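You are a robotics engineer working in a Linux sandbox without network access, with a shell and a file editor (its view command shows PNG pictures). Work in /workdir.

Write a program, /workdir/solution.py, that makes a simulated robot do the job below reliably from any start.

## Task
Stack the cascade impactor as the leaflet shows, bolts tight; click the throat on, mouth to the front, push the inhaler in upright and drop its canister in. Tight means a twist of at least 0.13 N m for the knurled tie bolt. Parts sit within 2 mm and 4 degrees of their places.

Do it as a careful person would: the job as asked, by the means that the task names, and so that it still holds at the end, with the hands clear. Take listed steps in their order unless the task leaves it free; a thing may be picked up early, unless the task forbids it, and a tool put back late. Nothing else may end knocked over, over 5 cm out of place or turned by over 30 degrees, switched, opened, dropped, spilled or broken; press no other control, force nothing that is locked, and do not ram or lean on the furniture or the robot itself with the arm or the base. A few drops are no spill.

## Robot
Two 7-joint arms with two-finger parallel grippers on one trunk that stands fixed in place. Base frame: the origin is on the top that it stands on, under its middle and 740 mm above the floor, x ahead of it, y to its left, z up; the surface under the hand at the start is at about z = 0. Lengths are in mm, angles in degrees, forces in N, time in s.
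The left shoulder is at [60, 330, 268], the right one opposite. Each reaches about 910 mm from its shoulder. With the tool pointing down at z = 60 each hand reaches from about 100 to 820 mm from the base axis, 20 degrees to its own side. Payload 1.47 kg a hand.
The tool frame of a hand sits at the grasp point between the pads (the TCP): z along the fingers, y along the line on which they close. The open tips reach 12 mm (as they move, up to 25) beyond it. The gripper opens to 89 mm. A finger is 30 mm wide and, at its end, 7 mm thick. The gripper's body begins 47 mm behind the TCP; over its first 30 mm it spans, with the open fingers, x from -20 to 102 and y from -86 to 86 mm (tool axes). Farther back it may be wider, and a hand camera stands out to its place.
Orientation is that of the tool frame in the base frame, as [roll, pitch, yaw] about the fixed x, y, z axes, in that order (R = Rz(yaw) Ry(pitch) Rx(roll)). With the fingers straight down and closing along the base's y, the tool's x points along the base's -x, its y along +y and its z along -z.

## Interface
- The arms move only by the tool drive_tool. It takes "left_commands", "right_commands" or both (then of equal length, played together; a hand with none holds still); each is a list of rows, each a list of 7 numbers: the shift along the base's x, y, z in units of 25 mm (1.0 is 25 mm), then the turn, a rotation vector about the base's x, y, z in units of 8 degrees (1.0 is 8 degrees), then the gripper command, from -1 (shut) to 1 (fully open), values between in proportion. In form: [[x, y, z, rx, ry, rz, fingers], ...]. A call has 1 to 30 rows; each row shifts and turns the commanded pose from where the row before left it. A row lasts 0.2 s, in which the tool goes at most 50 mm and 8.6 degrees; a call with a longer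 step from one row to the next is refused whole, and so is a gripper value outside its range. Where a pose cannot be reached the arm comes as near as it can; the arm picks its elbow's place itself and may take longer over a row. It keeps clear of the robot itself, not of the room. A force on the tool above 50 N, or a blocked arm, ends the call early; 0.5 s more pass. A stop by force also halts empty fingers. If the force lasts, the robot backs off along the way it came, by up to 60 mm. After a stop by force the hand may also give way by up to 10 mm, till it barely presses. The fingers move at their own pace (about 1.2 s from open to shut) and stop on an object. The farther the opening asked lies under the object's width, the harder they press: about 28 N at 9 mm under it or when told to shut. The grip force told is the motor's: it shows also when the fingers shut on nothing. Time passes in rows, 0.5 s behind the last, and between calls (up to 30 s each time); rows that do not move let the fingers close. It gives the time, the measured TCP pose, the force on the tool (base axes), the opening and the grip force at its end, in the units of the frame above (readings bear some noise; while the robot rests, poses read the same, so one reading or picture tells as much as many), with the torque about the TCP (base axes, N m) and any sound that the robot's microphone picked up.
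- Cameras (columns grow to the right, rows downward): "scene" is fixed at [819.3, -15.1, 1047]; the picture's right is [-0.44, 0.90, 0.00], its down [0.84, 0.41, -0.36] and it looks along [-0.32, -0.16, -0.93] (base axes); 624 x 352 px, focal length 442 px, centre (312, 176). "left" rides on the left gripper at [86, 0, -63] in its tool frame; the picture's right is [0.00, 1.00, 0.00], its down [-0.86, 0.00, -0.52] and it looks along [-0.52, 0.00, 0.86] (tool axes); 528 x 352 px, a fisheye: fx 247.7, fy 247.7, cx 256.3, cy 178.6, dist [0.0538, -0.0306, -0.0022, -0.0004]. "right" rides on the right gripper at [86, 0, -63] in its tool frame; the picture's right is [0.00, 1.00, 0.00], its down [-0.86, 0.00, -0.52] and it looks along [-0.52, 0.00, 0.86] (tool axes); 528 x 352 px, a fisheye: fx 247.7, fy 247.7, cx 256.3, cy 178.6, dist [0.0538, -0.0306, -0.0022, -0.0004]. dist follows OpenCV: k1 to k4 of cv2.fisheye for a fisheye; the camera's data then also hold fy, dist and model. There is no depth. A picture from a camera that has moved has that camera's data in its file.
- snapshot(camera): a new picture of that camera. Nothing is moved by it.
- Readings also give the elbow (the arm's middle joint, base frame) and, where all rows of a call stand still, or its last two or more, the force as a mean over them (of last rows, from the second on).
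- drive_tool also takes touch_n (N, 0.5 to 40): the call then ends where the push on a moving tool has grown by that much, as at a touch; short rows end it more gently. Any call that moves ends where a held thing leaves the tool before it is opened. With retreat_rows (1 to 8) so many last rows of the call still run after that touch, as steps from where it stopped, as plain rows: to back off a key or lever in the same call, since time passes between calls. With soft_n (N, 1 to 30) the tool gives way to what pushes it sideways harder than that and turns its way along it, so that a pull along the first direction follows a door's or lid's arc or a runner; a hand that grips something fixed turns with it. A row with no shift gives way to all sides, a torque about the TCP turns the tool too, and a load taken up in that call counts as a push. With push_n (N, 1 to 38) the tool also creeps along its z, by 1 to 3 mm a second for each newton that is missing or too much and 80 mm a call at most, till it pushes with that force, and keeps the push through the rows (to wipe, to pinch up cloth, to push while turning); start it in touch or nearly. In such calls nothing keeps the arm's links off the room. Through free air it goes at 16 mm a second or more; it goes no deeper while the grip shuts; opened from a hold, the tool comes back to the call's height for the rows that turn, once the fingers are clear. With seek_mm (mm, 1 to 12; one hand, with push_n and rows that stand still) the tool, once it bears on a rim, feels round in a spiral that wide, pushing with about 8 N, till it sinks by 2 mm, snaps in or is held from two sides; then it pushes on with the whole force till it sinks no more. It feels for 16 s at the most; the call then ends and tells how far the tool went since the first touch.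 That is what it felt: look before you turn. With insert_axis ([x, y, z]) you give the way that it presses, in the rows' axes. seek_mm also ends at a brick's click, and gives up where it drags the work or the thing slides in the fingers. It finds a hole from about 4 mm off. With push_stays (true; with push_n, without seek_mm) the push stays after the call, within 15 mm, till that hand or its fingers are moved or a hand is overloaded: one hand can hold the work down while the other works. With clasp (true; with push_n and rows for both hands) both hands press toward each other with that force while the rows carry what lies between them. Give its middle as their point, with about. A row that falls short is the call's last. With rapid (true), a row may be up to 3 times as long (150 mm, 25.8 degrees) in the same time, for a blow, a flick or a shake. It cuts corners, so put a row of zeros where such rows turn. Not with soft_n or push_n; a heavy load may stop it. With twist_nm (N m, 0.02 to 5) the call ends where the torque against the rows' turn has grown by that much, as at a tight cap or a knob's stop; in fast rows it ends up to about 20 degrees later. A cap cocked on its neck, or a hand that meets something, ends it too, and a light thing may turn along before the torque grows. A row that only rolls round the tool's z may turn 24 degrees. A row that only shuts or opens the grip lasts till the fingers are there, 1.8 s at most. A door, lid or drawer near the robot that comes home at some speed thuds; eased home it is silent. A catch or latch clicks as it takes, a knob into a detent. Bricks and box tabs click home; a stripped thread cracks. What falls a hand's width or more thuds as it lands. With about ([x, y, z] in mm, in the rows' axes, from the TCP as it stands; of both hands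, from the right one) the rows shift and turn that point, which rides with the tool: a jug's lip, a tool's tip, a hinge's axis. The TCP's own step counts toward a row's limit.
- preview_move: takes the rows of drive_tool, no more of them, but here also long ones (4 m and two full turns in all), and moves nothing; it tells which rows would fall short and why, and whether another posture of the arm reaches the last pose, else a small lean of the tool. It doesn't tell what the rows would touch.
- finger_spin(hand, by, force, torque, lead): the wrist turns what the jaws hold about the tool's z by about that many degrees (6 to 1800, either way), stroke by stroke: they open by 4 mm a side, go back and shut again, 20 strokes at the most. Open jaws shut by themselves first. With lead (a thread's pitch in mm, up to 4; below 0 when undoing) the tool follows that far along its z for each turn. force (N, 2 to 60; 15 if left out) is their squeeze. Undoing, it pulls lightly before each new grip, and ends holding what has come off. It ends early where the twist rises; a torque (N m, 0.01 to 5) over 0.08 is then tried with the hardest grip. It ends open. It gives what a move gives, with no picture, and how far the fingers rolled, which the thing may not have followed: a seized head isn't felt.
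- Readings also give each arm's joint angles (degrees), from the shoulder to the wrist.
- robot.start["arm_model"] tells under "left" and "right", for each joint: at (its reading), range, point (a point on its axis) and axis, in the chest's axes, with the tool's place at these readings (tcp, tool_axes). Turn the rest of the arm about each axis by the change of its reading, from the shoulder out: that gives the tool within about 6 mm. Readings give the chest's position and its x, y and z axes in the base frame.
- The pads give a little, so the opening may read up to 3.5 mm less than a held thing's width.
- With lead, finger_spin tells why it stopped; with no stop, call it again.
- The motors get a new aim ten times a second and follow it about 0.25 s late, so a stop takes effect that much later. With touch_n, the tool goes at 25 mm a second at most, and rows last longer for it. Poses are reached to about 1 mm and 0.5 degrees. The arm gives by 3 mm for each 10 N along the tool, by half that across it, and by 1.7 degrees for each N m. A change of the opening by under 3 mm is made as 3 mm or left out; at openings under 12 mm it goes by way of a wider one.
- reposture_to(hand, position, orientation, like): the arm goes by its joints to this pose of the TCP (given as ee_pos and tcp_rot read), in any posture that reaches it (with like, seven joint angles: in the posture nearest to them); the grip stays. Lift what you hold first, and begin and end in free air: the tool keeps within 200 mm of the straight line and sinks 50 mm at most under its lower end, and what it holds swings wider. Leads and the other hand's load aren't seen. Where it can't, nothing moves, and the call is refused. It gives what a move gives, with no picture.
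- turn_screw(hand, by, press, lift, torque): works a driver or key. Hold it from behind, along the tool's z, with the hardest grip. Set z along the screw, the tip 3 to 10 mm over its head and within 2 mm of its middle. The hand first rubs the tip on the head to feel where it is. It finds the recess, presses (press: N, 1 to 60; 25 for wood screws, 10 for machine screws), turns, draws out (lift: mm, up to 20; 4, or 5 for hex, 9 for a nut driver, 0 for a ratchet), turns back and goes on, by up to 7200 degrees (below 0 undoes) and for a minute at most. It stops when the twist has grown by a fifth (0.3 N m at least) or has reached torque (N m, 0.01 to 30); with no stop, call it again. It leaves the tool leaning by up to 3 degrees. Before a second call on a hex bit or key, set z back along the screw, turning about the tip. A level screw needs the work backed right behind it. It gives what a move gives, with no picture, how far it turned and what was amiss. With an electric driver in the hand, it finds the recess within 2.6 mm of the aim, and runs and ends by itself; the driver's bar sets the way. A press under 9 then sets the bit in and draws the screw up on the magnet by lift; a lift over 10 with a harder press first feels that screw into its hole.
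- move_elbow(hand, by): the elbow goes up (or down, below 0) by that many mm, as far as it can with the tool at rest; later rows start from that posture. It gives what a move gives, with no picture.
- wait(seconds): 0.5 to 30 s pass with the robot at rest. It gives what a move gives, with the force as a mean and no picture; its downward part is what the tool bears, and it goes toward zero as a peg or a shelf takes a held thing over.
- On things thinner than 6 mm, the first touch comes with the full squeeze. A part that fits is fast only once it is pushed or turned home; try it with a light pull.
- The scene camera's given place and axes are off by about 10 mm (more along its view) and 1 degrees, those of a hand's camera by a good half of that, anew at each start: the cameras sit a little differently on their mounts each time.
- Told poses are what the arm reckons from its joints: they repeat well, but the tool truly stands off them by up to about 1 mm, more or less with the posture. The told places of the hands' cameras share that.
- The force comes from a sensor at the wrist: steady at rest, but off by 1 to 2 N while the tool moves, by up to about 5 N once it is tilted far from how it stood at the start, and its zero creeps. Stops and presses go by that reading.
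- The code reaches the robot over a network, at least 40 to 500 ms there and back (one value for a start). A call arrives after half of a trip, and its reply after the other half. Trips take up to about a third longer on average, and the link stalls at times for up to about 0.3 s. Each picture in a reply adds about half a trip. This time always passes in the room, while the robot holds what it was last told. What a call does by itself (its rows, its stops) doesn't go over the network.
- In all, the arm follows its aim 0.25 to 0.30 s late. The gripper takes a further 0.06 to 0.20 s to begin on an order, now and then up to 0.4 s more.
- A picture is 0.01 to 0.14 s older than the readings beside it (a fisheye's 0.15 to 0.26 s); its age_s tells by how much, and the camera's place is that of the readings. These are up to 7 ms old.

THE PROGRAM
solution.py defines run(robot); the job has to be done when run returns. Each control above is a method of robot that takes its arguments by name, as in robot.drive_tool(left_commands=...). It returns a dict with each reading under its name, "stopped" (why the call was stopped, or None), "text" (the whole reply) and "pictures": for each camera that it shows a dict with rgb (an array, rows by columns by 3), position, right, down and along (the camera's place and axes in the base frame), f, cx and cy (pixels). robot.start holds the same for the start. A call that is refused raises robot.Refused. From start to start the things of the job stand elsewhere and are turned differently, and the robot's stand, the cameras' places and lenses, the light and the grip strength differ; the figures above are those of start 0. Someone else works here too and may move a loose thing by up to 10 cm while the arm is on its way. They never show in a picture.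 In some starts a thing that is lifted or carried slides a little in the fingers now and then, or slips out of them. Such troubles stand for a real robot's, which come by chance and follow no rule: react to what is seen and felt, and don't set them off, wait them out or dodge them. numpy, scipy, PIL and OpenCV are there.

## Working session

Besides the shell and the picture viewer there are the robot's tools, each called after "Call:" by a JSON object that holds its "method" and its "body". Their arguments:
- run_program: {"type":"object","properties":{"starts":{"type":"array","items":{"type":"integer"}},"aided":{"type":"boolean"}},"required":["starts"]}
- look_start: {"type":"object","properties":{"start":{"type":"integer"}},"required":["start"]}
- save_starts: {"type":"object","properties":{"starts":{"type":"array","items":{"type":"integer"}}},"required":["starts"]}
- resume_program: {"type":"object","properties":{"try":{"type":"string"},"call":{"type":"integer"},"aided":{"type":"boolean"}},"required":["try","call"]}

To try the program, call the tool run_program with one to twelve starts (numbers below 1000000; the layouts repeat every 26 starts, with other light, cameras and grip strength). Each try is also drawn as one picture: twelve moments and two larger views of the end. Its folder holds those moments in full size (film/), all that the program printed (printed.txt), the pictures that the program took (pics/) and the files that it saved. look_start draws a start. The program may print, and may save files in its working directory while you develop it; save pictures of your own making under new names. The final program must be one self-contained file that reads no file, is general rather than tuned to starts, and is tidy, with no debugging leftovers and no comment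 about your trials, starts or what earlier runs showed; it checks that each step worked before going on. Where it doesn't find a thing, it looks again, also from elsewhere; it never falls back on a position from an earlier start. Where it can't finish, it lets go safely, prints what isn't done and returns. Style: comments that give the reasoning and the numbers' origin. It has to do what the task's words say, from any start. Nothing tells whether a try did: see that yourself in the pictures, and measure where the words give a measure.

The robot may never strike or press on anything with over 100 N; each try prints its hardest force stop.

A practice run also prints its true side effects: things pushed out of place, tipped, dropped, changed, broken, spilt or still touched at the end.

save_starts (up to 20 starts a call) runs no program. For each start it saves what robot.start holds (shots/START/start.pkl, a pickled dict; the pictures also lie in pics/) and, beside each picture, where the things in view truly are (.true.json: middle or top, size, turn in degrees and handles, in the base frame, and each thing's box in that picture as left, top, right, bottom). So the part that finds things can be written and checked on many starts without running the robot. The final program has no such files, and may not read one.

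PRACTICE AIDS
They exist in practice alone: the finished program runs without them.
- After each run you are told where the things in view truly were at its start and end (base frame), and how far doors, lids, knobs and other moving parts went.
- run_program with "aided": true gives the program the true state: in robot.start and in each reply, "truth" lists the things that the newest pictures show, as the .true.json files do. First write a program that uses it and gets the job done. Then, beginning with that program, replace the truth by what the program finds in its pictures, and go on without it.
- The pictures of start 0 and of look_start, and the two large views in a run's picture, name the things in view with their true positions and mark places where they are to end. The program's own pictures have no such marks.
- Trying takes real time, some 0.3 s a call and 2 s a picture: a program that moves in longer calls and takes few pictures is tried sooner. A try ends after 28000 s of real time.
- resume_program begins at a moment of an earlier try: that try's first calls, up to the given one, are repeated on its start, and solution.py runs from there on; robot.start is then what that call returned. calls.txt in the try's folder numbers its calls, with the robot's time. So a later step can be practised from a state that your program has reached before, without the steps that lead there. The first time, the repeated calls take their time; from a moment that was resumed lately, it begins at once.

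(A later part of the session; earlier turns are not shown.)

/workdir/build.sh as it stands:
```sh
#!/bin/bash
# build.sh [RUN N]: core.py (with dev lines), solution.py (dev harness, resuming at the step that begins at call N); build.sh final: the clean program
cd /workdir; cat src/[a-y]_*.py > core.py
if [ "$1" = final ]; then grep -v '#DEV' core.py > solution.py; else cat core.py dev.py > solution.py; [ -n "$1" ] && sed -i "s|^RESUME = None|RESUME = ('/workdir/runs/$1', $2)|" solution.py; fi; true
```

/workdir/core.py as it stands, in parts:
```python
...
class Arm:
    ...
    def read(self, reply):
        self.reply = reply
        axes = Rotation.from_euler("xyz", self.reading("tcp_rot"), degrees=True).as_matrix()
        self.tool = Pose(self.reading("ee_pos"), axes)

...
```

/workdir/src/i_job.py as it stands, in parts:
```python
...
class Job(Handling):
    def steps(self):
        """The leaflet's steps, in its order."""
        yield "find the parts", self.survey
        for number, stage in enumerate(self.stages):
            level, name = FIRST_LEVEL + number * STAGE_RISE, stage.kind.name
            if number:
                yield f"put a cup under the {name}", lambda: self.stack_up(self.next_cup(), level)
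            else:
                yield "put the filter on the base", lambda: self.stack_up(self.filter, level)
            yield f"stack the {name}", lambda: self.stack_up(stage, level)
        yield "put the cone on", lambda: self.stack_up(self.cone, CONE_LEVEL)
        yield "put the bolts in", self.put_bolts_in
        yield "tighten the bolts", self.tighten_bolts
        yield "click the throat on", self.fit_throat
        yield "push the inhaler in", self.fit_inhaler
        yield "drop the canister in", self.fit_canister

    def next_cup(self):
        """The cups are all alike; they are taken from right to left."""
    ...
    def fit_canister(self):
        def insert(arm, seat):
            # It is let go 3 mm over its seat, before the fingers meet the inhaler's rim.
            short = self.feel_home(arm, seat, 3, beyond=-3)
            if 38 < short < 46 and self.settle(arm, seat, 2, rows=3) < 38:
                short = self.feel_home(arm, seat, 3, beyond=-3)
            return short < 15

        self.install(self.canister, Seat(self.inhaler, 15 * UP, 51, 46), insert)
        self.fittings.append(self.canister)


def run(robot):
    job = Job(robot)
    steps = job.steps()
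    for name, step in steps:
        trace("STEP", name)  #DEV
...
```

```bash
cd /workdir && cat src/c_view.py src/d_find.py
```

```text
# ---------------------------------------------------------------------------
# Pictures, and fitting shapes to them
# ---------------------------------------------------------------------------

class View:
    """A picture with its camera. The views of a hand share that hand's mount correction:
    a shift and a turn in the camera's own axes."""

    def __init__(self, picture, mount=None):
        self.rgb = picture["rgb"].astype(np.float32)
        self.tone = np.sqrt(self.rgb + 4)  # evens out the grain between dark and bright
        smooth = cv2.blur(self.tone, (1, 3))
        self.grain = np.median(np.linalg.norm(np.diff(smooth, axis=1), axis=2))
        self.told_eye = np.array(picture["position"], float)
        self.told_axes = np.array([picture[key] for key in ("right", "down", "along")], float)
        self.focal = np.array([picture["f"], picture.get("fy", picture["f"])])
        self.centre = np.array([picture["cx"], picture["cy"]])
        self.dist = picture.get("dist")
        self.mount = np.zeros(6) if mount is None else mount
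        self.clear = np.zeros(self.rgb.shape[:2], np.uint8)
        self.clear[4:-4, 4:-4] = 1

    @property
    def eye(self):
        return self.told_eye + self.mount[:3] @ self.told_axes

    @property
    def axes(self):
        return turn(self.mount[3:]).T @ self.told_axes

    def lens(self, rays):
        """Pixels of rays that are given in the camera's axes."""
        if self.dist is None:
            scale = 1 / np.maximum(rays[..., 2], 1e-6)
        else:
            off = np.maximum(np.hypot(rays[..., 0], rays[..., 1]), 1e-9)
            angle = np.minimum(np.arctan2(off, rays[..., 2]), 1.5)
            scale = angle * np.polyval([*self.dist[::-1], 1], angle * angle) / off
        return self.centre + self.focal * rays[..., :2] * scale[..., None]

    def pixels(self, points):
        return self.lens((points - self.eye) @ self.axes.T)

    def mask_gripper(self, tool, opening):
        """Leaves out the lens's dark rim and what the fingers cover."""
        rows, columns = np.indices(self.clear.shape)
        self.clear[np.hypot(columns - self.centre[0], rows - self.centre[1]) > 250] = 0
        for box in finger_boxes(opening):
            pixels = self.pixels(tool.point(lattice(box, 15)))
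            cv2.fillConvexPoly(self.clear, cv2.convexHull(np.int32(pixels)), 0)

    def sample(self, image, pixels, method=cv2.INTER_LINEAR):
        grid = np.float32(pixels if pixels.ndim == 3 else pixels[None])
        if not grid.size:
            return np.zeros(pixels.shape[:-1] + image.shape[2:], image.dtype)
        values = cv2.remap(image, grid, None, method)
        return values if pixels.ndim == 3 else values[0]

    def shows(self, points):
        return self.sample(self.clear, self.pixels(points), cv2.INTER_NEAREST) > 0

    def colours(self, points):
        """The colours at those of the points that are in the picture."""
        return self.sample(self.rgb, self.pixels(points[self.shows(points)]))

    def edge_offsets(self, pixels, normals, reach):
        """How far along each normal the likeliest edge lies, in pixels; NaN where none does."""
        steps = np.arange(-reach - 1.5, reach + 1.6, 0.25)
        across = pixels[:, None] + normals[:, None] * steps[:, None]
        along = (normals[:, ::-1] * [-1, 1])[:, None]
        profile = sum(self.sample(self.tone, across + k * along, cv2.INTER_CUBIC)
                      for k in (-1, 0, 1)) / 3
        slope = np.linalg.norm(profile[:, 4:] - profile[:, :-4], axis=2)
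        before, here, after, steps = slope[:, :-2], slope[:, 1:-1], slope[:, 2:], steps[3:-3]
        peak = (here >= before) & (here > after) & (here > 0.1 + 2.5 * self.grain)
        merit = peak * np.sqrt(here) * np.exp(-(steps / reach) ** 2)
        best = np.arange(len(pixels)), merit.argmax(axis=1)
        bend = np.minimum(before[best] - 2 * here[best] + after[best], -1e-6)
        offsets = steps[best[1]] + 0.125 * (before[best] - after[best]) / bend
        return np.where(merit[best] > 0, offsets, np.nan)

    def misses(self, thing, reach, screens=()):
        """For each shown edge point of a thing: the point, how far the picture's edge lies from
        it in pixels, and by how many pixels it would go that way per mm of motion."""
        points, directions = thing.edges_for(self, screens)
        pixels = self.pixels(points)
        motion = np.stack([self.pixels(points + 0.1 * axis) - pixels for axis in np.eye(3)], 2) * 10
        along = np.einsum("npk,nk->np", motion, directions)
        normals = along[:, ::-1] * [-1, 1] / (np.linalg.norm(along, axis=1, keepdims=True) + 1e-9)
        # The shapes are good to half a millimetre; from close by, that counts as one pixel.
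        unit = max(1, 0.5 * self.focal[0] / length(thing.point(thing.shape.top * UP) - self.eye))
        return (points, self.edge_offsets(pixels, normals, reach * unit) / unit,
                np.einsum("npk,np->nk", motion, normals) / unit)


# Freedoms of a fit: rows of a shift (mm) and a turn (degrees) about the thing's place.
SLIDE = np.eye(6)[[0, 1]]
SLIDE_AND_TURN = np.eye(6)[[0, 1, 5]]
SHIFT = np.eye(6)[[0, 1, 2]]
MOUNT_DOUBT = np.array([6, 6, 6, 0.6, 0.6, 0.6])  # how far a hand's camera sits off its told place


def fit(views, loose, reaches=(4, 3, 2, 1.5), screens=(), mount=None):
    """Moves things till their edges lie on the pictures' edges. loose pairs each thing with its
    freedoms; a mount, if given, is corrected along with them. Each round looks for edges within
    the next reach (pixels) and solves with weights that let stray edges count for little."""
    starts = np.cumsum([6] + [len(freedoms) for _, freedoms in loose])
    for reach in reaches:
        rows, wanted = [], []
        if mount is not None:  # what the pictures leave open stays as the robot tells it
            rows, wanted = [np.eye(6, starts[-1]) * reach / MOUNT_DOUBT[:, None]], [-mount * reach / MOUNT_DOUBT]
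        for view in views:
            for (thing, freedoms), start in zip(loose, starts):
                points, offsets, pull = view.misses(thing, reach, screens)
                row = np.zeros((len(points), starts[-1]))
                twist = np.radians(np.cross(points - thing.place, pull))
                row[:, start:start + len(freedoms)] = np.hstack([pull, twist]) @ freedoms.T
                if mount is not None:
                    row[:, :3] = -pull @ view.axes.T
                    row[:, 3:6] = -np.radians(np.cross(points - view.eye, pull)) @ view.axes.T
                rows.append(row[np.isfinite(offsets)])
                wanted.append(offsets[np.isfinite(offsets)])
        rows, wanted, step = np.vstack(rows), np.concatenate(wanted), np.zeros(starts[-1])
        for _ in range(12):
            weighted = rows.T / (1 + ((wanted - rows @ step) / (0.25 * reach)) ** 2)
            step = np.linalg.solve(weighted @ rows + 0.1 * np.eye(len(step)), weighted @ wanted)
        if mount is not None:
            mount += step[:6]
        for (thing, freedoms), start in zip(loose, starts):
            motion = step[start:start + len(freedoms)] @ freedoms
            thing.place = thing.place + motion[:3]
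            thing.axes = turn(motion[3:]) @ thing.axes


def agreement(views, thing, screens=()):
    """The share of a thing's edges that the pictures bear out to within a pixel."""
    offsets = np.concatenate([view.misses(thing, 1.5, screens)[1] for view in views])
    return np.sum(np.abs(offsets) < 1) / max(len(offsets), 12)

# ---------------------------------------------------------------------------
# Finding things
# ---------------------------------------------------------------------------

class Map:
    """A square of the table as seen from above; rows run along y, columns along x."""

    def __init__(self, middle, size, cell):
        self.cell = cell
        span = np.arange(-size / 2, size / 2, cell)
        self.xy = np.stack(np.meshgrid(middle[0] + span, middle[1] + span), -1)

    def paint(self, view, image, z):
        """A picture laid onto the level plane at z, and where it shows that plane."""
        pixels = view.pixels(np.dstack([self.xy, np.full(self.xy.shape[:2], z)]))
        return view.sample(image, pixels), np.float32(view.sample(view.clear, pixels) > 0)

    def stencil(self, radius):
        span = np.arange(-(radius // self.cell), radius // self.cell + 1) * self.cell
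        return np.meshgrid(span, span)

    def peak(self, scores):
        cell = np.unravel_index(scores.argmax(), scores.shape)
        return float(scores[cell]), self.xy[cell]

    def near(self, place, radius):
        return np.linalg.norm(self.xy - place[:2], axis=2) < radius


def mean_under(image, stencil):
    return cv2.filter2D(image, -1, np.float32(stencil / np.abs(stencil).sum()),
                        borderType=cv2.BORDER_CONSTANT)


def find_plate(views, shape, middle, radius, others=()):
    """A board or the base, roughly: a dark rectangle of its size on the lighter table, the base
    with its yellow label. Returns the thing and its score, which would be 1 if flawless."""
    table = Map(middle, 2 * radius + 400, 4)
    pale = yellow = seen = 0
    for view in views:
        rgb, shown = table.paint(view, view.rgb, BOARD_TOP)
        red, green, blue = cv2.split(rgb + 8)
        dimness = np.log(np.percentile(view.rgb[..., 1], 85) / green)
        pale += np.clip((0.7 - dimness) / 0.25, -1, 1) * shown  # a board is a third as bright
        yellowness = np.minimum(red / 1.15, green) / blue * (red > green)
        yellow += np.clip(2 * (yellowness - 1.6), 0, 1) * shown
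        seen += shown
    pale, yellow = pale / np.maximum(seen, 1), yellow / np.maximum(seen, 1)

    allowed = table.near(middle, radius)
    for other in others:
        allowed &= ~table.near(other.place, 170)
    _, depth, _, width, _, _ = shape.blocks[0]
    band = 14  # the strips on either side of the outline that are compared
    x, y = table.stencil(math.hypot(depth, width) + band)
    found = []
    for yaw in np.arange(-180, 180, 6) if shape is BASE else np.arange(-45, 45, 3):
        cos, sin, _ = heading(yaw)
        ahead, aside = x * cos + y * sin, np.abs(y * cos - x * sin)
        outside = np.maximum(np.abs(ahead) - depth, aside - width)
        scores = mean_under(pale, np.sign(outside) * (np.abs(outside) < band))
        if shape is BASE:
            label = (np.abs(ahead - 36.5) < 6) & (aside < 25)
            scores = 0.7 * scores + 0.5 * mean_under(yellow, label)
        found.append((*table.peak(np.where(allowed, scores, -1)), yaw))
    score, xy, yaw = max(found, key=lambda candidate: candidate[0])
    return Thing(shape, at_height(xy, 0), yaw), score


def edge_field(views, table, z):
    """How the edges run on the level plane at z, as a complex number of twice their normal's
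    angle: near 1 in size where all the views show the same clear edge."""
    field = seen = 0
    for view in views:
        tone, shown = table.paint(view, view.tone, z)
        tone = cv2.GaussianBlur(tone, (0, 0), 1.0)
        slope = np.gradient(tone, axis=1) + 1j * np.gradient(tone, axis=0)
        shown = cv2.erode(shown, np.ones((5, 5)))
        field += shown * np.sum(slope ** 2, axis=2) / (np.sum(np.abs(slope) ** 2, axis=2) + 0.08)
        seen += shown
    return field / np.maximum(seen, min(2, len(views)))


def sightings(views, shape, period, middle, radius, floor, count):
    """The likeliest poses of an upright thing, by those level edges that show from most sides.
    It looks the same after each turn by period; 0 stands for a round thing."""
    table = Map(middle, next_fast_len(int(2 * radius) + 80), 1)
    edges = shape.edges[(shape.edges[:, 5] == 0) & (shape.edges[:, 2] > shape.top - 40)]
    hidden = [shape.hides(edges[:, :3], 130 * heading(a) + 320 * UP) for a in range(0, 360, 45)]
    edges = edges[np.mean(hidden, axis=0) < 0.3]
    edges[:, :3] -= 0.3 * edges[:, 6:]  # the middle of a rounded edge
    fields = {z: fft2(np.complex64(edge_field(views, table, floor + z)))
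              for z in np.unique(edges[:, 2].round())}
    yaws, scores = np.arange(0, period or 1, 6), []
    for yaw in yaws:
        product = 0
        for z, field in fields.items():
            level = edges[edges[:, 2].round() == z]
            columns, rows, _ = np.int32(np.round(level[:, :3] @ turn(yaw * UP).T)).T
            along = (level[:, 3] + 1j * level[:, 4]) * np.exp(1j * math.radians(yaw))
            stencil = np.zeros_like(field)
            np.add.at(stencil, (rows, columns), -along ** 2 / len(edges))
            product += field * fft2(stencil).conj()
        scores.append(ifft2(product).real)
    scores = np.array(scores)
    best, yaws = np.where(table.near(middle, radius), scores.max(0), -1), yaws[scores.argmax(0)]
    for _ in range(count):
        score, xy = table.peak(best)
        best[table.near(xy, 12)] = -1
        yield Thing(shape, at_height(xy, floor), yaws[table.near(xy, 0.5)][0]), score


def colours_on(views, thing, patch):
    """The colours of the pictures at those points of a patch that the thing doesn't hide."""
    points = patch.edges[:, :3]
    return np.vstack([view.colours(thing.point(points[~thing.shape.hides(points, thing.own(view.eye))]))
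                      for view in views])


def colour_name(rgb):
    """The name of a colour that is given as a multiple of the boards' grey, which takes the
    light's brightness and cast out of it. The hues are those of the parts."""
    hue, saturation, value = colorsys.rgb_to_hsv(*rgb)
    if saturation < 0.38 or value < 0.75:
        return "black" if value < 0.68 else "grey" if value < 1.5 else "pale"
    hues = {"red": 4, "orange": 20, "yellow": 45, "green": 125, "teal": 195, "blue": 226,
            "purple": 285}
    return min(hues, key=lambda name: abs(wrap(hues[name] - 360 * hue)))
```

```bash
cd /workdir && cat src/e_arm.py src/f_parts.py src/g_bench.py
```

```text
# ---------------------------------------------------------------------------
# An arm
# ---------------------------------------------------------------------------

def camera_pose(picture):
    axes = np.transpose([picture[key] for key in ("right", "down", "along")])
    return Pose(picture["position"], Rotation.from_matrix(axes).as_matrix())


class Arm:
    """The readings, the camera and the moves of one arm."""

    def __init__(self, robot, side):
        self.robot, self.side = robot, side
        self.read(robot.start)
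        self.camera = self.tool.inverse @ camera_pose(robot.start["pictures"][side])
        self.sign = 1 if side == "left" else -1
        self.shoulder = np.array(robot.start["chest position"]) + [60, 330 * self.sign, 0]
        self.asked = FULL_OPENING
        self.mount = np.zeros(6)
        self.grey = None  # the boards' colour as this camera gives it
        self.held = None  # the part in the fingers
        self.grip = None  # its pose in the tool's frame

    def reading(self, name):
        return np.array(self.reply[f"{self.side}_{name}"], float)

    def read(self, reply):
        self.reply = reply
        axes = Rotation.from_euler("xyz", self.reading("tcp_rot"), degrees=True).as_matrix()
        self.tool = Pose(self.reading("ee_pos"), axes)

    @property
    def opening(self):
        return float(self.reading("opening"))

    @property
    def heard(self):
        """Whether a catch took during the last call."""
        return any(sound in str(self.reply.get("heard")) for sound in ("snap", "click"))

    def twist(self):
        """The torque about the upright, at rest."""
        self.stand(3)
        return self.reading("ft_torque")[2]

    def outward_yaw(self, place):
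        """The yaw with the camera on the far side; the wrist rolls as far either way from it."""
        return bearing(place - self.shoulder) + 180

    def roll(self, pose):
        return wrap(pose.yaw - self.outward_yaw(pose.place))

    def roll_now(self):
        """Like roll, but beyond half a turn too: the last joint tells which way it has gone."""
        joint = self.sign * self.reading("joint angles")[6]
        return joint + wrap(self.roll(self.tool) - joint)

    def spare_reach(self, pose):
        """The wrist's joint lies 247 mm behind the TCP and 76 mm aside, and the elbow is straight
        when it is 649 mm from the shoulder (from the arm's model)."""
        way = pose.point([0, 0, -246.8]) - self.shoulder
        along = way @ pose.axes[:, 2]
        return 649 - math.hypot(along, math.sqrt(way @ way - along ** 2) - 76)

    def look(self):
        picture = self.robot.snapshot(camera=self.side)["pictures"][self.side]
        self.tool = camera_pose(picture) @ self.camera.inverse  # it has settled since the last move
        view = View(picture, self.mount)
        view.mask_gripper(self.tool, self.opening)
        view.tool = self.tool  #DEV
        return view

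    def drive(self, steps, **options):
        """Plays rows of a shift and a turn each. Returns why they were stopped, if they were."""
        fingers = 2 * self.asked / FULL_OPENING - 1
        rows = [[*map(float, step / [25, 25, 25, 8, 8, 8]), fingers] for step in np.array(steps)]
        for first in range(0, len(rows), 30):
            commands = {f"{self.side}_commands": rows[first:first + 30]}
            self.read(self.robot.drive_tool(**commands, **options))
            if self.reply["stopped"]:
                break
        if self.reply["stopped"] or self.reply.get("heard"): trace("   stop", str(self.reply["stopped"]).replace("the force on the tool changed by as much as was asked; the commanded pose now lies on the row's line, as far along as the tool got", "touch"), self.reply.get("heard"), self.opening)  #DEV
        if self.held:
            self.held.put(self.tool @ self.grip)
            if self.opening < self.held.kind.width - 4:
                self.held = None
                raise Lost
        return self.reply["stopped"]

    def stand(self, rows=1, **options):
        return self.drive(np.zeros((rows, 6)), **options)

    def set_opening(self, opening):
        self.asked = opening
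        self.stand()

    def shift(self, way, pace=30.0, **options):
        count = max(1, math.ceil(length(way) / pace))
        return self.drive([[*np.divide(way, count), 0, 0, 0]] * count, **options)

    def move(self, goal, pace=40.0, **options):
        """Goes along a straight line, pace mm a row, rolling the way that the wrist has room."""
        tool = self.tool
        start_yaw = self.outward_yaw(tool.place) + self.roll_now()
        swing = self.outward_yaw(goal.place) + self.roll(goal) - start_yaw
        upright = turn(-start_yaw * UP) @ tool.axes
        tilt = turn_between(upright, turn(-goal.yaw * UP) @ goal.axes)
        way = goal.place - tool.place
        count = max(1, math.ceil(max(length(way) / pace, math.hypot(swing, length(tilt)) / 8.2)))
        axes = [turn((start_yaw + share * swing) * UP) @ turn(share * tilt) @ upright
                for share in np.linspace(0, 1, count + 1)]
        return self.drive([[*way / count, *turn_between(*pair)] for pair in zip(axes, axes[1:])],
                          **options)

    def go(self, goal, within=4.0, pace=40.0):
        """Moves through free air, and makes sure of having arrived."""
        for _ in range(3):
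            stopped = self.move(goal, pace)
            if stopped:
                raise Trouble(f"the {self.side} arm was stopped: {stopped}")
            miss = length(goal.place - self.tool.place)
            askew = length(turn_between(self.tool.axes, goal.axes))
            if miss < within and askew < max(within, 0.6):
                return
        if miss > within + 1.5 or askew > within + 1.5:
            raise Trouble(f"the {self.side} arm does not reach {goal.place.round()}")

    def let_go(self, room):
        self.held = None
        self.set_opening(min(self.opening + room, FULL_OPENING))

    def park(self):
        """Out of the other arm's way, and above the leaflet."""
        place = at_height(self.shoulder + [370, 100 * self.sign, 0], 330)
        if length(place - self.tool.place) > 20:
            roll = np.clip(self.roll_now(), -110, 110)
            self.travel(Pose(place, attitude(self.outward_yaw(place) + roll)), 290)

    def rise(self, z, pace=30.0):
        if self.tool.place[2] < z - 2:
            self.shift((z - self.tool.place[2]) * UP, pace)

    def travel(self, goal, z):
        """Up to a height, across, and down to the goal."""
        self.rise(z)
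        self.go(Pose(at_height(goal.place, max(z, goal.place[2])), goal.axes))
        self.lift_elbow()
        if goal.place[2] < z - 2:
            self.go(goal)

    def lift_elbow(self):
        """Left to itself the elbow drifts aside and down, till the forearm meets the leaflet.
        The fifth joint reads about 0 while the elbow is on top."""
        if abs(self.reading("joint angles")[4]) > 20:
            before = self.reading("joint angles")  #DEV
            self.read(self.robot.move_elbow(hand=self.side, by=200))
            trace("   elbow", self.side, before.round(), self.reading("joint angles").round(), self.reply["stopped"])  #DEV


# ---------------------------------------------------------------------------
# The parts
# ---------------------------------------------------------------------------

ANY_WAY = tuple(range(0, 360, 15))


class Kind(NamedTuple):
    name: str
    shape: Shape
    colours: tuple           # pairs of a patch and the names that its colour may have
    width: float             # the opening that is read with it in the fingers
    tips: float              # how far over its foot the fingertips hold it
    period: int = 0          # it looks the same after this turn; 0 if it is round
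    twists: tuple = ANY_WAY  # the tool's yaws against its own in which it can be held
    ahead: float = 0.0       # how far in front of its axis it is held


def stage_kind(colour):
    return Kind(f"{colour} stage", STAGE, ((ring(25.2, 18) + ring(27, 14), {colour}),), 53.5, 4)


DARK = {"black", "grey"}
STAGE_KINDS = [stage_kind(c) for c in ("purple", "blue", "green", "yellow", "orange", "red")]
FILTER_KIND = Kind("filter", FILTER, ((ring(10, 11.2), {"pale"}), (ring(18, 4), {"black"})), 36, 6)
CUP_KIND = Kind("cup", CUP, ((ring(10, 12), {"pale"}),), 36, 6)
CONE_KIND = Kind("cone", CONE, ((ring(13, 36.4), {"pale"}),), 54, 4, 180, (90, 270))
BOLT_KIND = Kind("bolt", SLEEVED_BOLT, ((ring(6, 120.2), DARK),), 21.8, 107.5)
THROAT_KIND = Kind("throat", THROAT, ((rectangle(22, 31, 10, 49), {"red", "orange"}),),
                   30, 25, 360, (0, 180))
# Held with the camera over its mouthpiece, and a little forward so that the fingers stay off
# the throat.
INHALER_KIND = Kind("inhaler", INHALER, ((ring(14.4, 40) + ring(14.4, 50), {"teal", "blue"}),),
                    28.3, 8, 360, (0,), 3)
CANISTER_KIND = Kind("canister", CANISTER, ((ring(6, 54.3), {"pale"}),), 22.7, 42)


class Part(Thing):
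    def __init__(self, kind):
        super().__init__(kind.shape, np.zeros(3))
        self.kind = kind
        self.found = False
        self.finder = None  # the arm that found it
        self.origin = None  # the pose from which it was taken

    @property
    def freedoms(self):
        return SLIDE_AND_TURN if self.kind.period else SLIDE

    def grasp(self, twist, lean):
        """The tool's pose in the part's frame. A leaning finger's corner dips, so it holds higher."""
        axes = attitude(twist, lean)
        tips = [self.kind.ahead * (1 + abs(lean) / 8), 0,
                self.kind.tips + 15 * abs(math.sin(math.radians(lean)))]
        return Pose(tips - tip_reach(self.kind.width) * axes[:, 2], axes)


class Seat:
    """Where a part belongs: a place in the frame of its host, with a way out from it. The part
    is lined up by a picture `far` mm out, and goes on by touch from `near` mm out."""

    def __init__(self, host, place, far, near, way=UP, yaws=ANY_WAY, sag=None):
        self.host, self.far, self.near = host, far, near
        self.place, self.way = np.array(place, float), np.array(way, float)
        self.yaws = yaws  # those of the tool, against the host's, from which the seat is in sight
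        self.sag = sag    # how the part moves once it is let go
        self.spin = 0.0   # the part's yaw against the host's

    def pose(self, out=0.0):
        """The part's pose that many mm before it is home."""
        return self.host @ Pose(self.place + out * self.way, turn(self.spin * UP))

    def hover(self):
        return self.pose(self.far)

    def rest(self):
        return self.pose() @ self.sag if self.sag else self.pose()

    @property
    def inward(self):
        return -self.host.axes @ self.way

    def short_of(self, part):
        """How many mm the part still has to go."""
        return float((self.host.own(part.place) - self.place) @ self.way)


# ---------------------------------------------------------------------------
# The bench: what lies where
# ---------------------------------------------------------------------------

class Bench:
    def __init__(self, robot):
        self.robot = robot
        self.arms = [Arm(robot, "left"), Arm(robot, "right")]
        self.stages = [Part(kind) for kind in STAGE_KINDS]
        self.cups = [Part(CUP_KIND) for _ in range(5)]
        self.bolts = [Part(BOLT_KIND) for _ in range(2)]
        self.filter, self.cone, self.throat, self.inhaler, self.canister = map(
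            Part, (FILTER_KIND, CONE_KIND, THROAT_KIND, INHALER_KIND, CANISTER_KIND))
        # In the order of the search: a small outline also fits inside a larger part.
        self.loose = [*self.stages, self.cone, self.throat, self.inhaler, *self.bolts,
                      self.canister, self.filter, *self.cups]
        self.boards = []
        self.stack = None    # the base with what is stacked on it
        self.fittings = []   # the parts that sit on the stack off its axis, or turned
        self.sleeves = []    # those that are empty
        self.trunk = Thing(TRUNK, np.zeros(3))

    def things(self, without=None):
        standing = [self.stack, *self.fittings, *self.sleeves]
        return [thing for thing in standing + [part for part in self.loose if part.found]
                if thing is not without]

    def floor_at(self, place):
        on_board = any(np.abs(board.own(place)[:2]).max() < 126 for board in self.boards)
        return BOARD_TOP if on_board else 0.0

    def clear_height(self, start, end, without=None):
        """How high the fingers and their load go to pass over everything on the way: the hand
        reaches 110 mm to its sides, and the widest thing 65 mm."""
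        way = np.linspace(start, end, 20)
        tops = [thing.place[2] + thing.shape.top for thing in self.things(without)
                if min(apart(point, thing.place) for point in way) < 140]
        return max(tops + [60]) + 15

    def use(self, arm):
        for other in self.arms:
            if other is not arm:
                other.park()
        return arm

    def nearest_arm(self, place):
        return min(self.arms, key=lambda arm: apart(arm.shoulder, place))

    def look_around(self, arm, middle, z, rolls):
        """Pictures of a place from several sides, the tool leaning where it must to get there."""
        self.use(arm)
        if not arm.held:
            arm.asked = FULL_OPENING
        views = []
        for roll in sorted(rolls, reverse=bool(arm.roll_now() > 0)):
            yaw = arm.outward_yaw(middle) + roll
            pose = Pose(at_height(middle - 0.08 * z * heading(yaw), z), attitude(yaw))
            while arm.spare_reach(pose) < 40:
                pose = pose.shifted(10 * heading(arm.outward_yaw(pose.place)))
            arm.travel(pose, z if views else max(z, 240))
            views.append(arm.look())
        return views

    def survey(self):
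        """Finds the boards and the base from afar; then each hand looks over one board and the
        base, which also tells how its camera truly sits; then the parts are found."""
        self.find_plates()
        self.boards.sort(key=lambda board: -board.place[1])
        areas = []
        for arm, board in zip(self.arms, self.boards):
            views = self.look_around(arm, board.place, 265, (-110, 0, 110))
            close = self.look_around(arm, self.stack.place, 125, (-70, 70))
            self.calibrate(arm, views + close, board)
            areas.append(Area(self, arm, views, board.place, 180, [BOARD_TOP]))
        for part in self.loose:
            if not self.locate(part, areas):
                self.search(part)

    def find_plates(self):
        views, middle = [View(self.robot.start["pictures"]["scene"])], np.array([400, -50, 0])
        for _ in range(3):
            plates, scores = [], []
            for shape in (BOARD, BOARD, BASE):
                plate, score = find_plate(views, shape, middle, 450, plates)
                plates, scores = plates + [plate], scores + [score]
            trace("plates", np.array(scores))  #DEV
            if min(scores) > 0.45:
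                *self.boards, self.stack = plates
                return
            for arm in self.arms:  # an arm may be in the way
                arm.park()
            views = [View(self.robot.snapshot(camera="scene")["pictures"]["scene"])]
        raise Trouble("the boards and the base were not found")

    def calibrate(self, arm, views, board):
        """Corrects the camera's mount till the board and the base stand at one place each in all
        the views. Edges can be mistaken at first, so the best of several beginnings is kept."""
        rough = [find_plate(views, BOARD, board.place, 60)[0],
                 find_plate(views, BASE, self.stack.place, 130)[0]]
        results = []
        for offset in np.vstack([np.zeros(3), 6 * np.eye(3), -6 * np.eye(3)]):
            arm.mount[:] = [*offset, 0, 0, 0]
            plates = [Thing(plate.shape, plate.place, plate.yaw) for plate in rough]
            fit(views, [(plate, SLIDE_AND_TURN) for plate in plates], (24, 18, 13, 9, 6, 4, 2, 1.5),
                mount=arm.mount)
            results.append((sum(agreement(views, plate) for plate in plates) / 2,
                            arm.mount.copy(), plates))
        score, arm.mount[:], plates = max(results, key=lambda result: result[0])
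        trace("calibrated", arm.side, arm.mount, np.array([r[0] for r in results]), plates[1].place, plates[1].yaw)  #DEV
        if score < 0.5:
            raise Trouble(f"the {arm.side} camera's pictures do not fit the board and the base")
        board.put(plates[0])
        self.stack.put(plates[1])
        surface = board.point(lattice(((-115, 115), (-115, 115), (BOARD_TOP, BOARD_TOP)), 20))
        arm.grey = np.median(np.vstack([view.colours(surface) for view in views]), axis=0)

    def has_colours(self, arm, views, thing, kind):
        for patch, names in kind.colours:
            colours = colours_on(views, thing, patch)
            if len(colours) < 5 or colour_name(np.percentile(colours, 20, 0) / arm.grey) not in names:
                return False
        return True

    def locate(self, part, areas):
        """Takes the likeliest sighting that has the part's colours and is not another thing."""
        others = self.things(without=part)
        seen = [(score, thing, area) for area in areas for thing, score in area.sightings(part.kind)]
        for score, thing, area in sorted(seen, key=lambda sighting: -sighting[0]):
            if all(apart(thing.place, other.place) > 28 for other in others) and self.has_colours(
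                    area.arm, area.views, thing, part.kind):
                part.put(thing)
                part.found, part.finder = True, area.arm
                trace("located", part.kind.name, part.place, part.yaw, score, agreement(area.views, thing))  #DEV
                return True
        return False

    def search(self, part):
        """Looks for a part: round its last place, then over the boards and round the base."""
        part.found = False
        places = [part.place] if part.place.any() else []
        places += [thing.place for thing in (*self.boards, self.stack)]
        for z, rolls in ((250, (-75, 0, 75)), (300, (-125, -40, 40, 125))):
            for place in places:
                trace("search", part.kind.name, place)  #DEV
                arm = self.nearest_arm(place)
                views = self.look_around(arm, place, z, rolls)
                if self.locate(part, [Area(self, arm, views, place, 190, [BOARD_TOP, 0.0])]):
                    return
        raise Trouble(f"the {part.kind.name} was not found")


class Area:
    """Some views of a stretch of the table, and the upright things that they seem to show."""

    def __init__(self, bench, arm, views, middle, radius, floors):
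        self.bench, self.arm, self.views = bench, arm, views
        self.middle, self.radius, self.floors = middle, radius, floors
        self.seen = {}

    def sightings(self, kind):
        if kind.shape not in self.seen:
            self.seen[kind.shape] = [sighting for floor in self.floors
                                     for sighting in self.standing_on(floor, kind)]
        return self.seen[kind.shape]

    def standing_on(self, floor, kind):
        for thing, score in sightings(self.views, kind.shape, kind.period, self.middle,
                                      self.radius, floor, 12):
            if score > 0.5 and self.bench.floor_at(thing.place) == floor:
                fit(self.views, [(thing, SLIDE_AND_TURN if kind.period else SLIDE)], (3, 2, 1.5))
                if agreement(self.views, thing) > 0.5:
                    yield thing, score
```

```bash
cd /workdir && python3 - <<'E'
import re
p='src/i_job.py'
s=open(p).read()
s=s.replace('''        yield "drop the canister in", self.fit_canister
''','''        yield "drop the canister in", self.fit_canister
        yield "take the hands away", self.park
''')
s=s.replace('''        self.fittings.append(self.canister)

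''','''        self.fittings.append(self.canister)

    def park(self):
        for arm in self.arms:
            arm.park()

''')
open(p,'w').write(s)
E
./build.sh && python3 -c "import solution"
```

```text
(no output)
```

Call:
{"method": "run_program", "body": {"starts": [101,102,103,104]}}

```text
start 101: the program ran to its end; ended at 146 s after 81 calls; force stops 0; side effects: none; picture: runs/030_start101/film.png
truly, at the start (base frame, mm): impactor base middle [537.0, -85.0, 26.0], turned 87.0 degrees; black filter cassette middle [601.0, 193.0, 14.0], turned 95.0 degrees; purple impactor stage middle [446.0, -426.0, 19.0], turned 90.0 degrees; collection cup middle [607.0, 125.0, 14.0], turned 95.0 degrees; blue impactor stage middle [533.0, -426.0, 19.0], turned 90.0 degrees; collection cup middle [614.0, 58.0, 14.0], turned 95.0 degrees; green impactor stage middle [446.0, -340.0, 19.0], turned 90.0 degrees; collection cup middle [620.0, -255.0, 14.0], turned 90.0 degrees; yellow impactor stage middle [533.0, -254.0, 19.0], turned 90.0 degrees; collection cup middle [620.0, -340.0, 14.0], turned 90.0 degrees; orange impactor stage middle [446.0, -254.0, 19.0], turned 90.0 degrees; collection cup middle [620.0, -425.0, 14.0], turned 90.0 degrees; red impactor stage middle [533.0, -340.0, 19.0], turned 90.0 degrees; inlet cone middle [438.0, 78.0, 26.0], turned 95.0 degrees; test inhaler middle [536.0, 64.0, 36.0], turned 95.0 degrees; test canister middle [531.0, 161.0, 36.0], turned 95.0 degrees
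truly, at the end (base frame, mm): impactor base middle [537.0, -85.0, 26.0], turned 87.0 degrees; black filter cassette middle [601.0, 193.0, 14.0], turned 95.0 degrees; purple impactor stage middle [446.0, -426.0, 19.0], turned 90.0 degrees; collection cup middle [607.0, 125.0, 14.0], turned 95.0 degrees; blue impactor stage middle [533.0, -426.0, 19.0], turned 90.0 degrees; collection cup middle [614.0, 58.0, 14.0], turned 95.0 degrees; green impactor stage middle [446.0, -340.0, 19.0], turned 90.0 degrees; collection cup middle [620.0, -255.0, 14.0], turned 90.0 degrees; yellow impactor stage middle [533.0, -254.0, 19.0], turned 90.0 degrees; collection cup middle [620.0, -340.0, 14.0], turned 90.0 degrees; orange impactor stage middle [446.0, -254.0, 19.0], turned 90.0 degrees; collection cup middle [620.0, -425.0, 14.0], turned 90.0 degrees; red impactor stage middle [533.0, -340.0, 19.0], turned 90.0 degrees; inlet cone middle [438.0, 78.0, 26.0], turned 95.0 degrees; test inhaler middle [536.0, 64.0, 36.0], turned 95.0 degrees; test canister middle [531.0, 161.0, 36.0], turned 95.0 degrees
Stopped: the throat was not found.
Not done: find the parts
calls 81 real 157 cpu 18

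start 102: the program ran to its end; ended at 141 s after 78 calls; force stops 0; side effects: none; picture: runs/030_start102/film.png
truly, at the start (base frame, mm): impactor base middle [492.0, -114.0, 26.0], turned 92.0 degrees; black filter cassette middle [630.0, 191.0, 14.0], turned 97.0 degrees; purple impactor stage middle [448.0, -431.0, 19.0], turned 96.0 degrees; collection cup middle [639.0, 123.0, 14.0], turned 97.0 degrees; blue impactor stage middle [534.0, -421.0, 19.0], turned 96.0 degrees; collection cup middle [647.0, 56.0, 14.0], turned 97.0 degrees; green impactor stage middle [439.0, -345.0, 19.0], turned 96.0 degrees; collection cup middle [603.0, -242.0, 14.0], turned 96.0 degrees; yellow impactor stage middle [516.0, -250.0, 19.0], turned 96.0 degrees; collection cup middle [612.0, -327.0, 14.0], turned 96.0 degrees; orange impactor stage middle [430.0, -259.0, 19.0], turned 96.0 degrees; collection cup middle [621.0, -411.0, 14.0], turned 96.0 degrees; red impactor stage middle [525.0, -336.0, 19.0], turned 96.0 degrees; inlet cone middle [471.0, 69.0, 26.0], turned 97.0 degrees; test inhaler middle [570.0, 59.0, 36.0], turned 97.0 degrees; test canister middle [561.0, 156.0, 36.0], turned 97.0 degrees
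truly, at the end (base frame, mm): impactor base middle [492.0, -114.0, 26.0], turned 92.0 degrees; black filter cassette middle [630.0, 191.0, 14.0], turned 97.0 degrees; purple impactor stage middle [448.0, -431.0, 19.0], turned 96.0 degrees; collection cup middle [639.0, 123.0, 14.0], turned 97.0 degrees; blue impactor stage middle [534.0, -421.0, 19.0], turned 96.0 degrees; collection cup middle [647.0, 56.0, 14.0], turned 97.0 degrees; green impactor stage middle [439.0, -345.0, 19.0], turned 96.0 degrees; collection cup middle [603.0, -242.0, 14.0], turned 96.0 degrees; yellow impactor stage middle [516.0, -250.0, 19.0], turned 96.0 degrees; collection cup middle [612.0, -327.0, 14.0], turned 96.0 degrees; orange impactor stage middle [430.0, -259.0, 19.0], turned 96.0 degrees; collection cup middle [621.0, -411.0, 14.0], turned 96.0 degrees; red impactor stage middle [525.0, -336.0, 19.0], turned 96.0 degrees; inlet cone middle [471.0, 69.0, 26.0], turned 97.0 degrees; test inhaler middle [570.0, 59.0, 36.0], turned 97.0 degrees; test canister middle [561.0, 156.0, 36.0], turned 97.0 degrees
Stopped: the throat was not found.
Not done: find the parts
calls 78 real 155 cpu 18

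start 103: the program ran to its end; ended at 163 s after 78 calls; force stops 0; side effects: none; picture: runs/030_start103/film.png
truly, at the start (base frame, mm): impactor base middle [509.0, -116.0, 26.0], turned 108.0 degrees; black filter cassette middle [633.0, 189.0, 14.0], turned 93.0 degrees; purple impactor stage middle [451.0, -432.0, 19.0], turned 90.0 degrees; collection cup middle [636.0, 121.0, 14.0], turned 93.0 degrees; blue impactor stage middle [538.0, -431.0, 19.0], turned 90.0 degrees; collection cup middle [640.0, 53.0, 14.0], turned 93.0 degrees; green impactor stage middle [451.0, -346.0, 19.0], turned 90.0 degrees; collection cup middle [625.0, -260.0, 14.0], turned 90.0 degrees; yellow impactor stage middle [538.0, -259.0, 19.0], turned 90.0 degrees; collection cup middle [625.0, -345.0, 14.0], turned 90.0 degrees; orange impactor stage middle [451.0, -260.0, 19.0], turned 90.0 degrees; collection cup middle [625.0, -430.0, 14.0], turned 90.0 degrees; red impactor stage middle [538.0, -345.0, 19.0], turned 90.0 degrees; inlet cone middle [465.0, 80.0, 26.0], turned 93.0 degrees; test inhaler middle [562.0, 62.0, 36.0], turned 93.0 degrees; test canister middle [561.0, 159.0, 36.0], turned 93.0 degrees
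truly, at the end (base frame, mm): impactor base middle [509.0, -116.0, 26.0], turned 108.0 degrees; black filter cassette middle [633.0, 189.0, 14.0], turned 93.0 degrees; purple impactor stage middle [451.0, -432.0, 19.0], turned 90.0 degrees; collection cup middle [636.0, 121.0, 14.0], turned 93.0 degrees; blue impactor stage middle [538.0, -431.0, 19.0], turned 90.0 degrees; collection cup middle [640.0, 53.0, 14.0], turned 93.0 degrees; green impactor stage middle [451.0, -346.0, 19.0], turned 90.0 degrees; collection cup middle [625.0, -260.0, 14.0], turned 90.0 degrees; yellow impactor stage middle [538.0, -259.0, 19.0], turned 90.0 degrees; collection cup middle [625.0, -345.0, 14.0], turned 90.0 degrees; orange impactor stage middle [451.0, -260.0, 19.0], turned 90.0 degrees; collection cup middle [625.0, -430.0, 14.0], turned 90.0 degrees; red impactor stage middle [538.0, -345.0, 19.0], turned 90.0 degrees; inlet cone middle [465.0, 80.0, 26.0], turned 93.0 degrees; test inhaler middle [562.0, 62.0, 36.0], turned 93.0 degrees; test canister middle [561.0, 159.0, 36.0], turned 93.0 degrees
Stopped: the throat was not found.
Not done: find the parts
calls 78 real 164 cpu 18

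start 104: the program ran to its end; ended at 150 s after 80 calls; force stops 0; side effects: none; picture: runs/030_start104/film.png
truly, at the start (base frame, mm): impactor base middle [529.0, -98.0, 26.0], turned 75.0 degrees; black filter cassette middle [624.0, 190.0, 14.0], turned 95.0 degrees; purple impactor stage middle [448.0, -441.0, 19.0], turned 95.0 degrees; collection cup middle [629.0, 122.0, 14.0], turned 95.0 degrees; blue impactor stage middle [535.0, -433.0, 19.0], turned 95.0 degrees; collection cup middle [635.0, 55.0, 14.0], turned 95.0 degrees; green impactor stage middle [440.0, -355.0, 19.0], turned 95.0 degrees; collection cup middle [606.0, -256.0, 14.0], turned 95.0 degrees; yellow impactor stage middle [520.0, -262.0, 19.0], turned 95.0 degrees; collection cup middle [614.0, -340.0, 14.0], turned 95.0 degrees; orange impactor stage middle [433.0, -270.0, 19.0], turned 95.0 degrees; collection cup middle [621.0, -425.0, 14.0], turned 95.0 degrees; red impactor stage middle [527.0, -348.0, 19.0], turned 95.0 degrees; inlet cone middle [459.0, 77.0, 26.0], turned 95.0 degrees; test inhaler middle [557.0, 61.0, 36.0], turned 95.0 degrees; test canister middle [553.0, 158.0, 36.0], turned 95.0 degrees
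truly, at the end (base frame, mm): impactor base middle [529.0, -98.0, 26.0], turned 75.0 degrees; black filter cassette middle [624.0, 190.0, 14.0], turned 95.0 degrees; purple impactor stage middle [448.0, -441.0, 19.0], turned 95.0 degrees; collection cup middle [629.0, 122.0, 14.0], turned 95.0 degrees; blue impactor stage middle [535.0, -433.0, 19.0], turned 95.0 degrees; collection cup middle [635.0, 55.0, 14.0], turned 95.0 degrees; green impactor stage middle [440.0, -355.0, 19.0], turned 95.0 degrees; collection cup middle [606.0, -256.0, 14.0], turned 95.0 degrees; yellow impactor stage middle [520.0, -262.0, 19.0], turned 95.0 degrees; collection cup middle [614.0, -340.0, 14.0], turned 95.0 degrees; orange impactor stage middle [433.0, -270.0, 19.0], turned 95.0 degrees; collection cup middle [621.0, -425.0, 14.0], turned 95.0 degrees; red impactor stage middle [527.0, -348.0, 19.0], turned 95.0 degrees; inlet cone middle [459.0, 77.0, 26.0], turned 95.0 degrees; test inhaler middle [557.0, 61.0, 36.0], turned 95.0 degrees; test canister middle [553.0, 158.0, 36.0], turned 95.0 degrees
Stopped: the throat was not found.
Not done: find the parts
calls 80 real 165 cpu 18
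```

```bash
cd /workdir && cat dv.py | head -120; cat runs/030_start101/trace.txt | head -40; cat replay.py
```

```text
# offline helpers
exec(open('/workdir/core.py').read())

exec(open('/workdir/dev.py').read())
import vt, json, sys, time
def views_of(path):
    """[(side, view, tool, opening, n)]"""
    L=load_log(path); last=_unpack(L[0][2]); M={'left':np.zeros(6),'right':np.zeros(6)}; out=[]
    for n,(name,args,r) in enumerate(L):
        r=_unpack(r); last={**last,**r}
        if name=='snapshot' and args['camera']!='scene':
            s=args['camera']; v=View(r['pictures'][s],M[s])
            v.tool=Pose(last[s+'_ee_pos'],Rotation.from_euler('xyz',last[s+'_tcp_rot'],degrees=True).as_matrix()); v.opening=last[s+'_opening']
            v.mask_gripper(v.tool,v.opening); v.side=s; v.n=n; out.append(v)
    return _unpack(L[0][2]),out
def draw(v,things=(),k=1,screens=(),gain=1.0,crop=None):
    im=cv2.resize(np.clip(v.rgb[:,:,::-1]*gain,0,255).astype('u1'),None,fx=k,fy=k,interpolation=cv2.INTER_CUBIC)
    for t in things:
        P,_=t.edges_for(v,screens)
        for q in v.pixels(P): cv2.circle(im,(int((q[0]+.5)*k),int((q[1]+.5)*k)),0 if k<3 else 1,(255,0,255),-1)
    if crop is not None:
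        c=v.pixels(np.array(crop[0],float))*k; w,h=crop[1:]
        im=cv2.getRectSubPix(im,(w,h),(float(c[0]),float(c[1])))
    return im
def truth_of(s):
    T={}
    for c in ('scene','left','right'):
        for t in json.load(open(f'/workdir/shots/{s%26}/pics/000_{c}.true.json'))['things']: T[(t['name'],tuple(t['centre']))]=t
    return list(T.values())
def true_base(s):
    b=[t for t in truth_of(s) if 'base' in t['name']][0]
    return Thing(BASE,at_height(np.array(b['centre'])+11*heading(b['yaw']-90),0),b['yaw']-90)
SURV=(0,6,11,17,28,39,50,77)
import pickle
def looks(run,only=None):
    out={}; L=load_log(f'/workdir/runs/{run}/log.pkl'); D=load_log(f'/workdir/runs/{run}/looks.pkl')
    for d in D:
        if only and d['n'] not in only: continue
        pic=_unpack(L[d['n']][2])['pictures'][d['side']]
        mount=[e for e in D if e['side']==d['side']][-1]['mount']
        v=View(pic,mount); v.tool=Pose(*d['tool']); v.opening=d['opening']; v.mask_gripper(v.tool,v.opening)
        v.n=d['n']; v.side=d['side']; v.step=d['step']; v.held=d['held']; v.stack=Pose(*d['stack']) if d['stack'] else None
        v.parts=[(n,Pose(*p),l) for n,p,l in d['parts']]; v.pose={n:p for n,p,l in v.parts}
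        out[v.n]=v
    return out
KINDS={k.name:k for k in STAGE_KINDS+[FILTER_KIND,CUP_KIND,CONE_KIND,BOLT_KIND,THROAT_KIND,INHALER_KIND,CANISTER_KIND]}
def things_of(v):
    T=[thing_at(BOLT if n=='bolt' else KINDS[n].shape,p) for n,p,l in v.parts if p.place.any() and (l or not n.endswith(('stage','cup','filter')))]
    return T+([thing_at(stack_shape(sum(not l for n,p,l in v.parts[:6])),v.stack)] if v.stack else [])
def thing_at(shape,pose):
    t=Thing(shape,pose.place); t.axes=pose.axes.copy(); return t
def fit_sizes(make,q,groups,fixed=(),reaches=(4,3,3,2,2,1.5,1.5,1.5),screens=lambda v:()):
    q=np.array(q,float); T=[thing_at(make(q),p) for _,p,_ in groups]
    for it,reach in enumerate(reaches):
        sh=make(q); rows=[]; want=[]; nq=len(q); N=nq+6*len(T); alt=[make(q+0.02*e) for e in np.eye(nq)]
        for k,((views,_,fr),t) in enumerate(zip(groups,T)):
            t.shape=sh
            for v in views:
                P,off,pull=v.misses(t,reach,screens(v)); ok=np.isfinite(off); P,off,pull=P[ok],off[ok],pull[ok]
                if not len(P): continue
                R=np.zeros((len(P),N))
                R[:,nq+6*k:nq+6*k+len(fr)]=np.hstack([pull,np.radians(np.cross(P-t.place,pull))])@fr.T
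                for j in range(nq):
                    Q=t.point(alt[j].seen_from(t.own(v.eye))[0])
                    i=np.linalg.norm(P[:,None]-Q[None],axis=2).argmin(1); D=(Q[i]-P); D[np.linalg.norm(D,axis=1)>0.1]=0
                    R[:,j]=np.sum(D*pull,1)/0.02
                rows.append(R); want.append(off)
        R=np.vstack(rows); w=np.concatenate(want); x=np.zeros(N); reg=0.1*np.eye(N)
        for j in fixed: reg[j,j]=1e5
        for _ in range(10):
            W=R.T/(1+((w-R@x)/(0.25*reach))**2); x=np.linalg.solve(W@R+reg,W@w)
        q+=x[:nq]
        for k,((views,_,fr),t) in enumerate(zip(groups,T)):
            m=x[nq+6*k:nq+6*k+len(fr)]@fr; t.place=t.place+m[:3]; t.axes=turn(m[3:])@t.axes
    print(q, np.median(abs(w)).round(2))
    for (views,p,_),t in zip(groups,T):
        t.shape=make(q); print([v.n for v in views],p.own(t.place),round(t.yaw-p.yaw,1),np.array([agreement([v],t,screens(v)) for v in views]))
    return q,T
def survey_group(r,name,fr):
    L=looks(r); v=[v for v in L.values() if v.step!='find the parts'][0]; p=v.pose[name]
    return ([w for w in L.values() if w.step=='find the parts' and apart(w.tool.place,p.place)<160 and w.tool.place[2]>200],p,fr)
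[0 0] STEP find the parts
[0 0] plates [0.7  0.48 0.8 ]
[2 5]    elbow right [ 48. -32. -48. 118. -23.  85. -89.] [  10.  -20.  -21.  119.   -7.   80. -104.] None
[13 24]    elbow left [ 15.  41.  36.  83. -25.  64. -56.] [ 20.  40.  29.  83. -20.  63. -58.] None
[14 24] calibrated left [-4.61 -1.94 -4.71  0.26 -0.28 -0.3 ] [0.82 0.82 0.82 0.82 0.82 0.82 0.82] [546.8  -85.23   0.  ] -2.70
[27 49] calibrated right [ 1.15  4.11 -7.36 -0.14 -0.14 -0.04] [0.74 0.74 0.74 0.74 0.74 0.74 0.74] [547.63 -84.89   0.  ] -2.80
[27 49] located purple stage [ 445.78 -426.39    8.  ] 0.00 0.86 0.89
[27 49] located blue stage [ 533.42 -426.25    8.  ] 0.00 0.86 0.92
[27 49] located green stage [ 445.71 -339.61    8.  ] 0.00 0.86 0.86
[27 49] located yellow stage [ 533.48 -252.54    8.  ] 0.00 0.92 0.85
[27 49] located orange stage [ 445.69 -252.6     8.  ] 0.00 0.91 0.88
[27 49] located red stage [ 533.37 -339.43    8.  ] 0.00 0.91 0.94
[27 49] located cone [436.94  77.98   8.  ] 5.41 0.79 0.88
[27 49] search throat [509.06 143.97   0.  ]
[35 68] search throat [ 530.24 -339.72    0.  ]
[43 81] search throat [547.63 -84.89   0.  ]
[49 92] search throat [509.06 143.97   0.  ]
[59 108] search throat [ 530.24 -339.72    0.  ]
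[68 125] search throat [547.63 -84.89   0.  ]
[74 137]    elbow right [-15.  27.  58.  83. -23.  82. -24.] [ 18.  18.  13.  83.  -4.  80. -36.] None
[77 140] TROUBLE Traceback (most recent call last):
  File "solution.py", line 1482, in run
    step()
    ~~~~^^
  File "solution.py", line 901, in survey
    self.search(part)
    ~~~~~~~~~~~^^^^^^
  File "solution.py", line 973, in search
    raise Trouble(f"the {part.kind.name} was not found")
<run_path>.Trouble: the throat was not found

# replay.py RUN [N]: the present code on a run's log, from the step that begins at call N
exec(open('dv.py').read())
n=int(sys.argv[2]) if len(sys.argv)>2 else 0; DEV['out']=None
if n: resume_from(f'runs/{sys.argv[1]}',n)
REC=Recorder(None,load_log(f'runs/{sys.argv[1]}/log.pkl'),None,n)
try: _run(REC)
except EndOfLog: print('end',REC.n)
```

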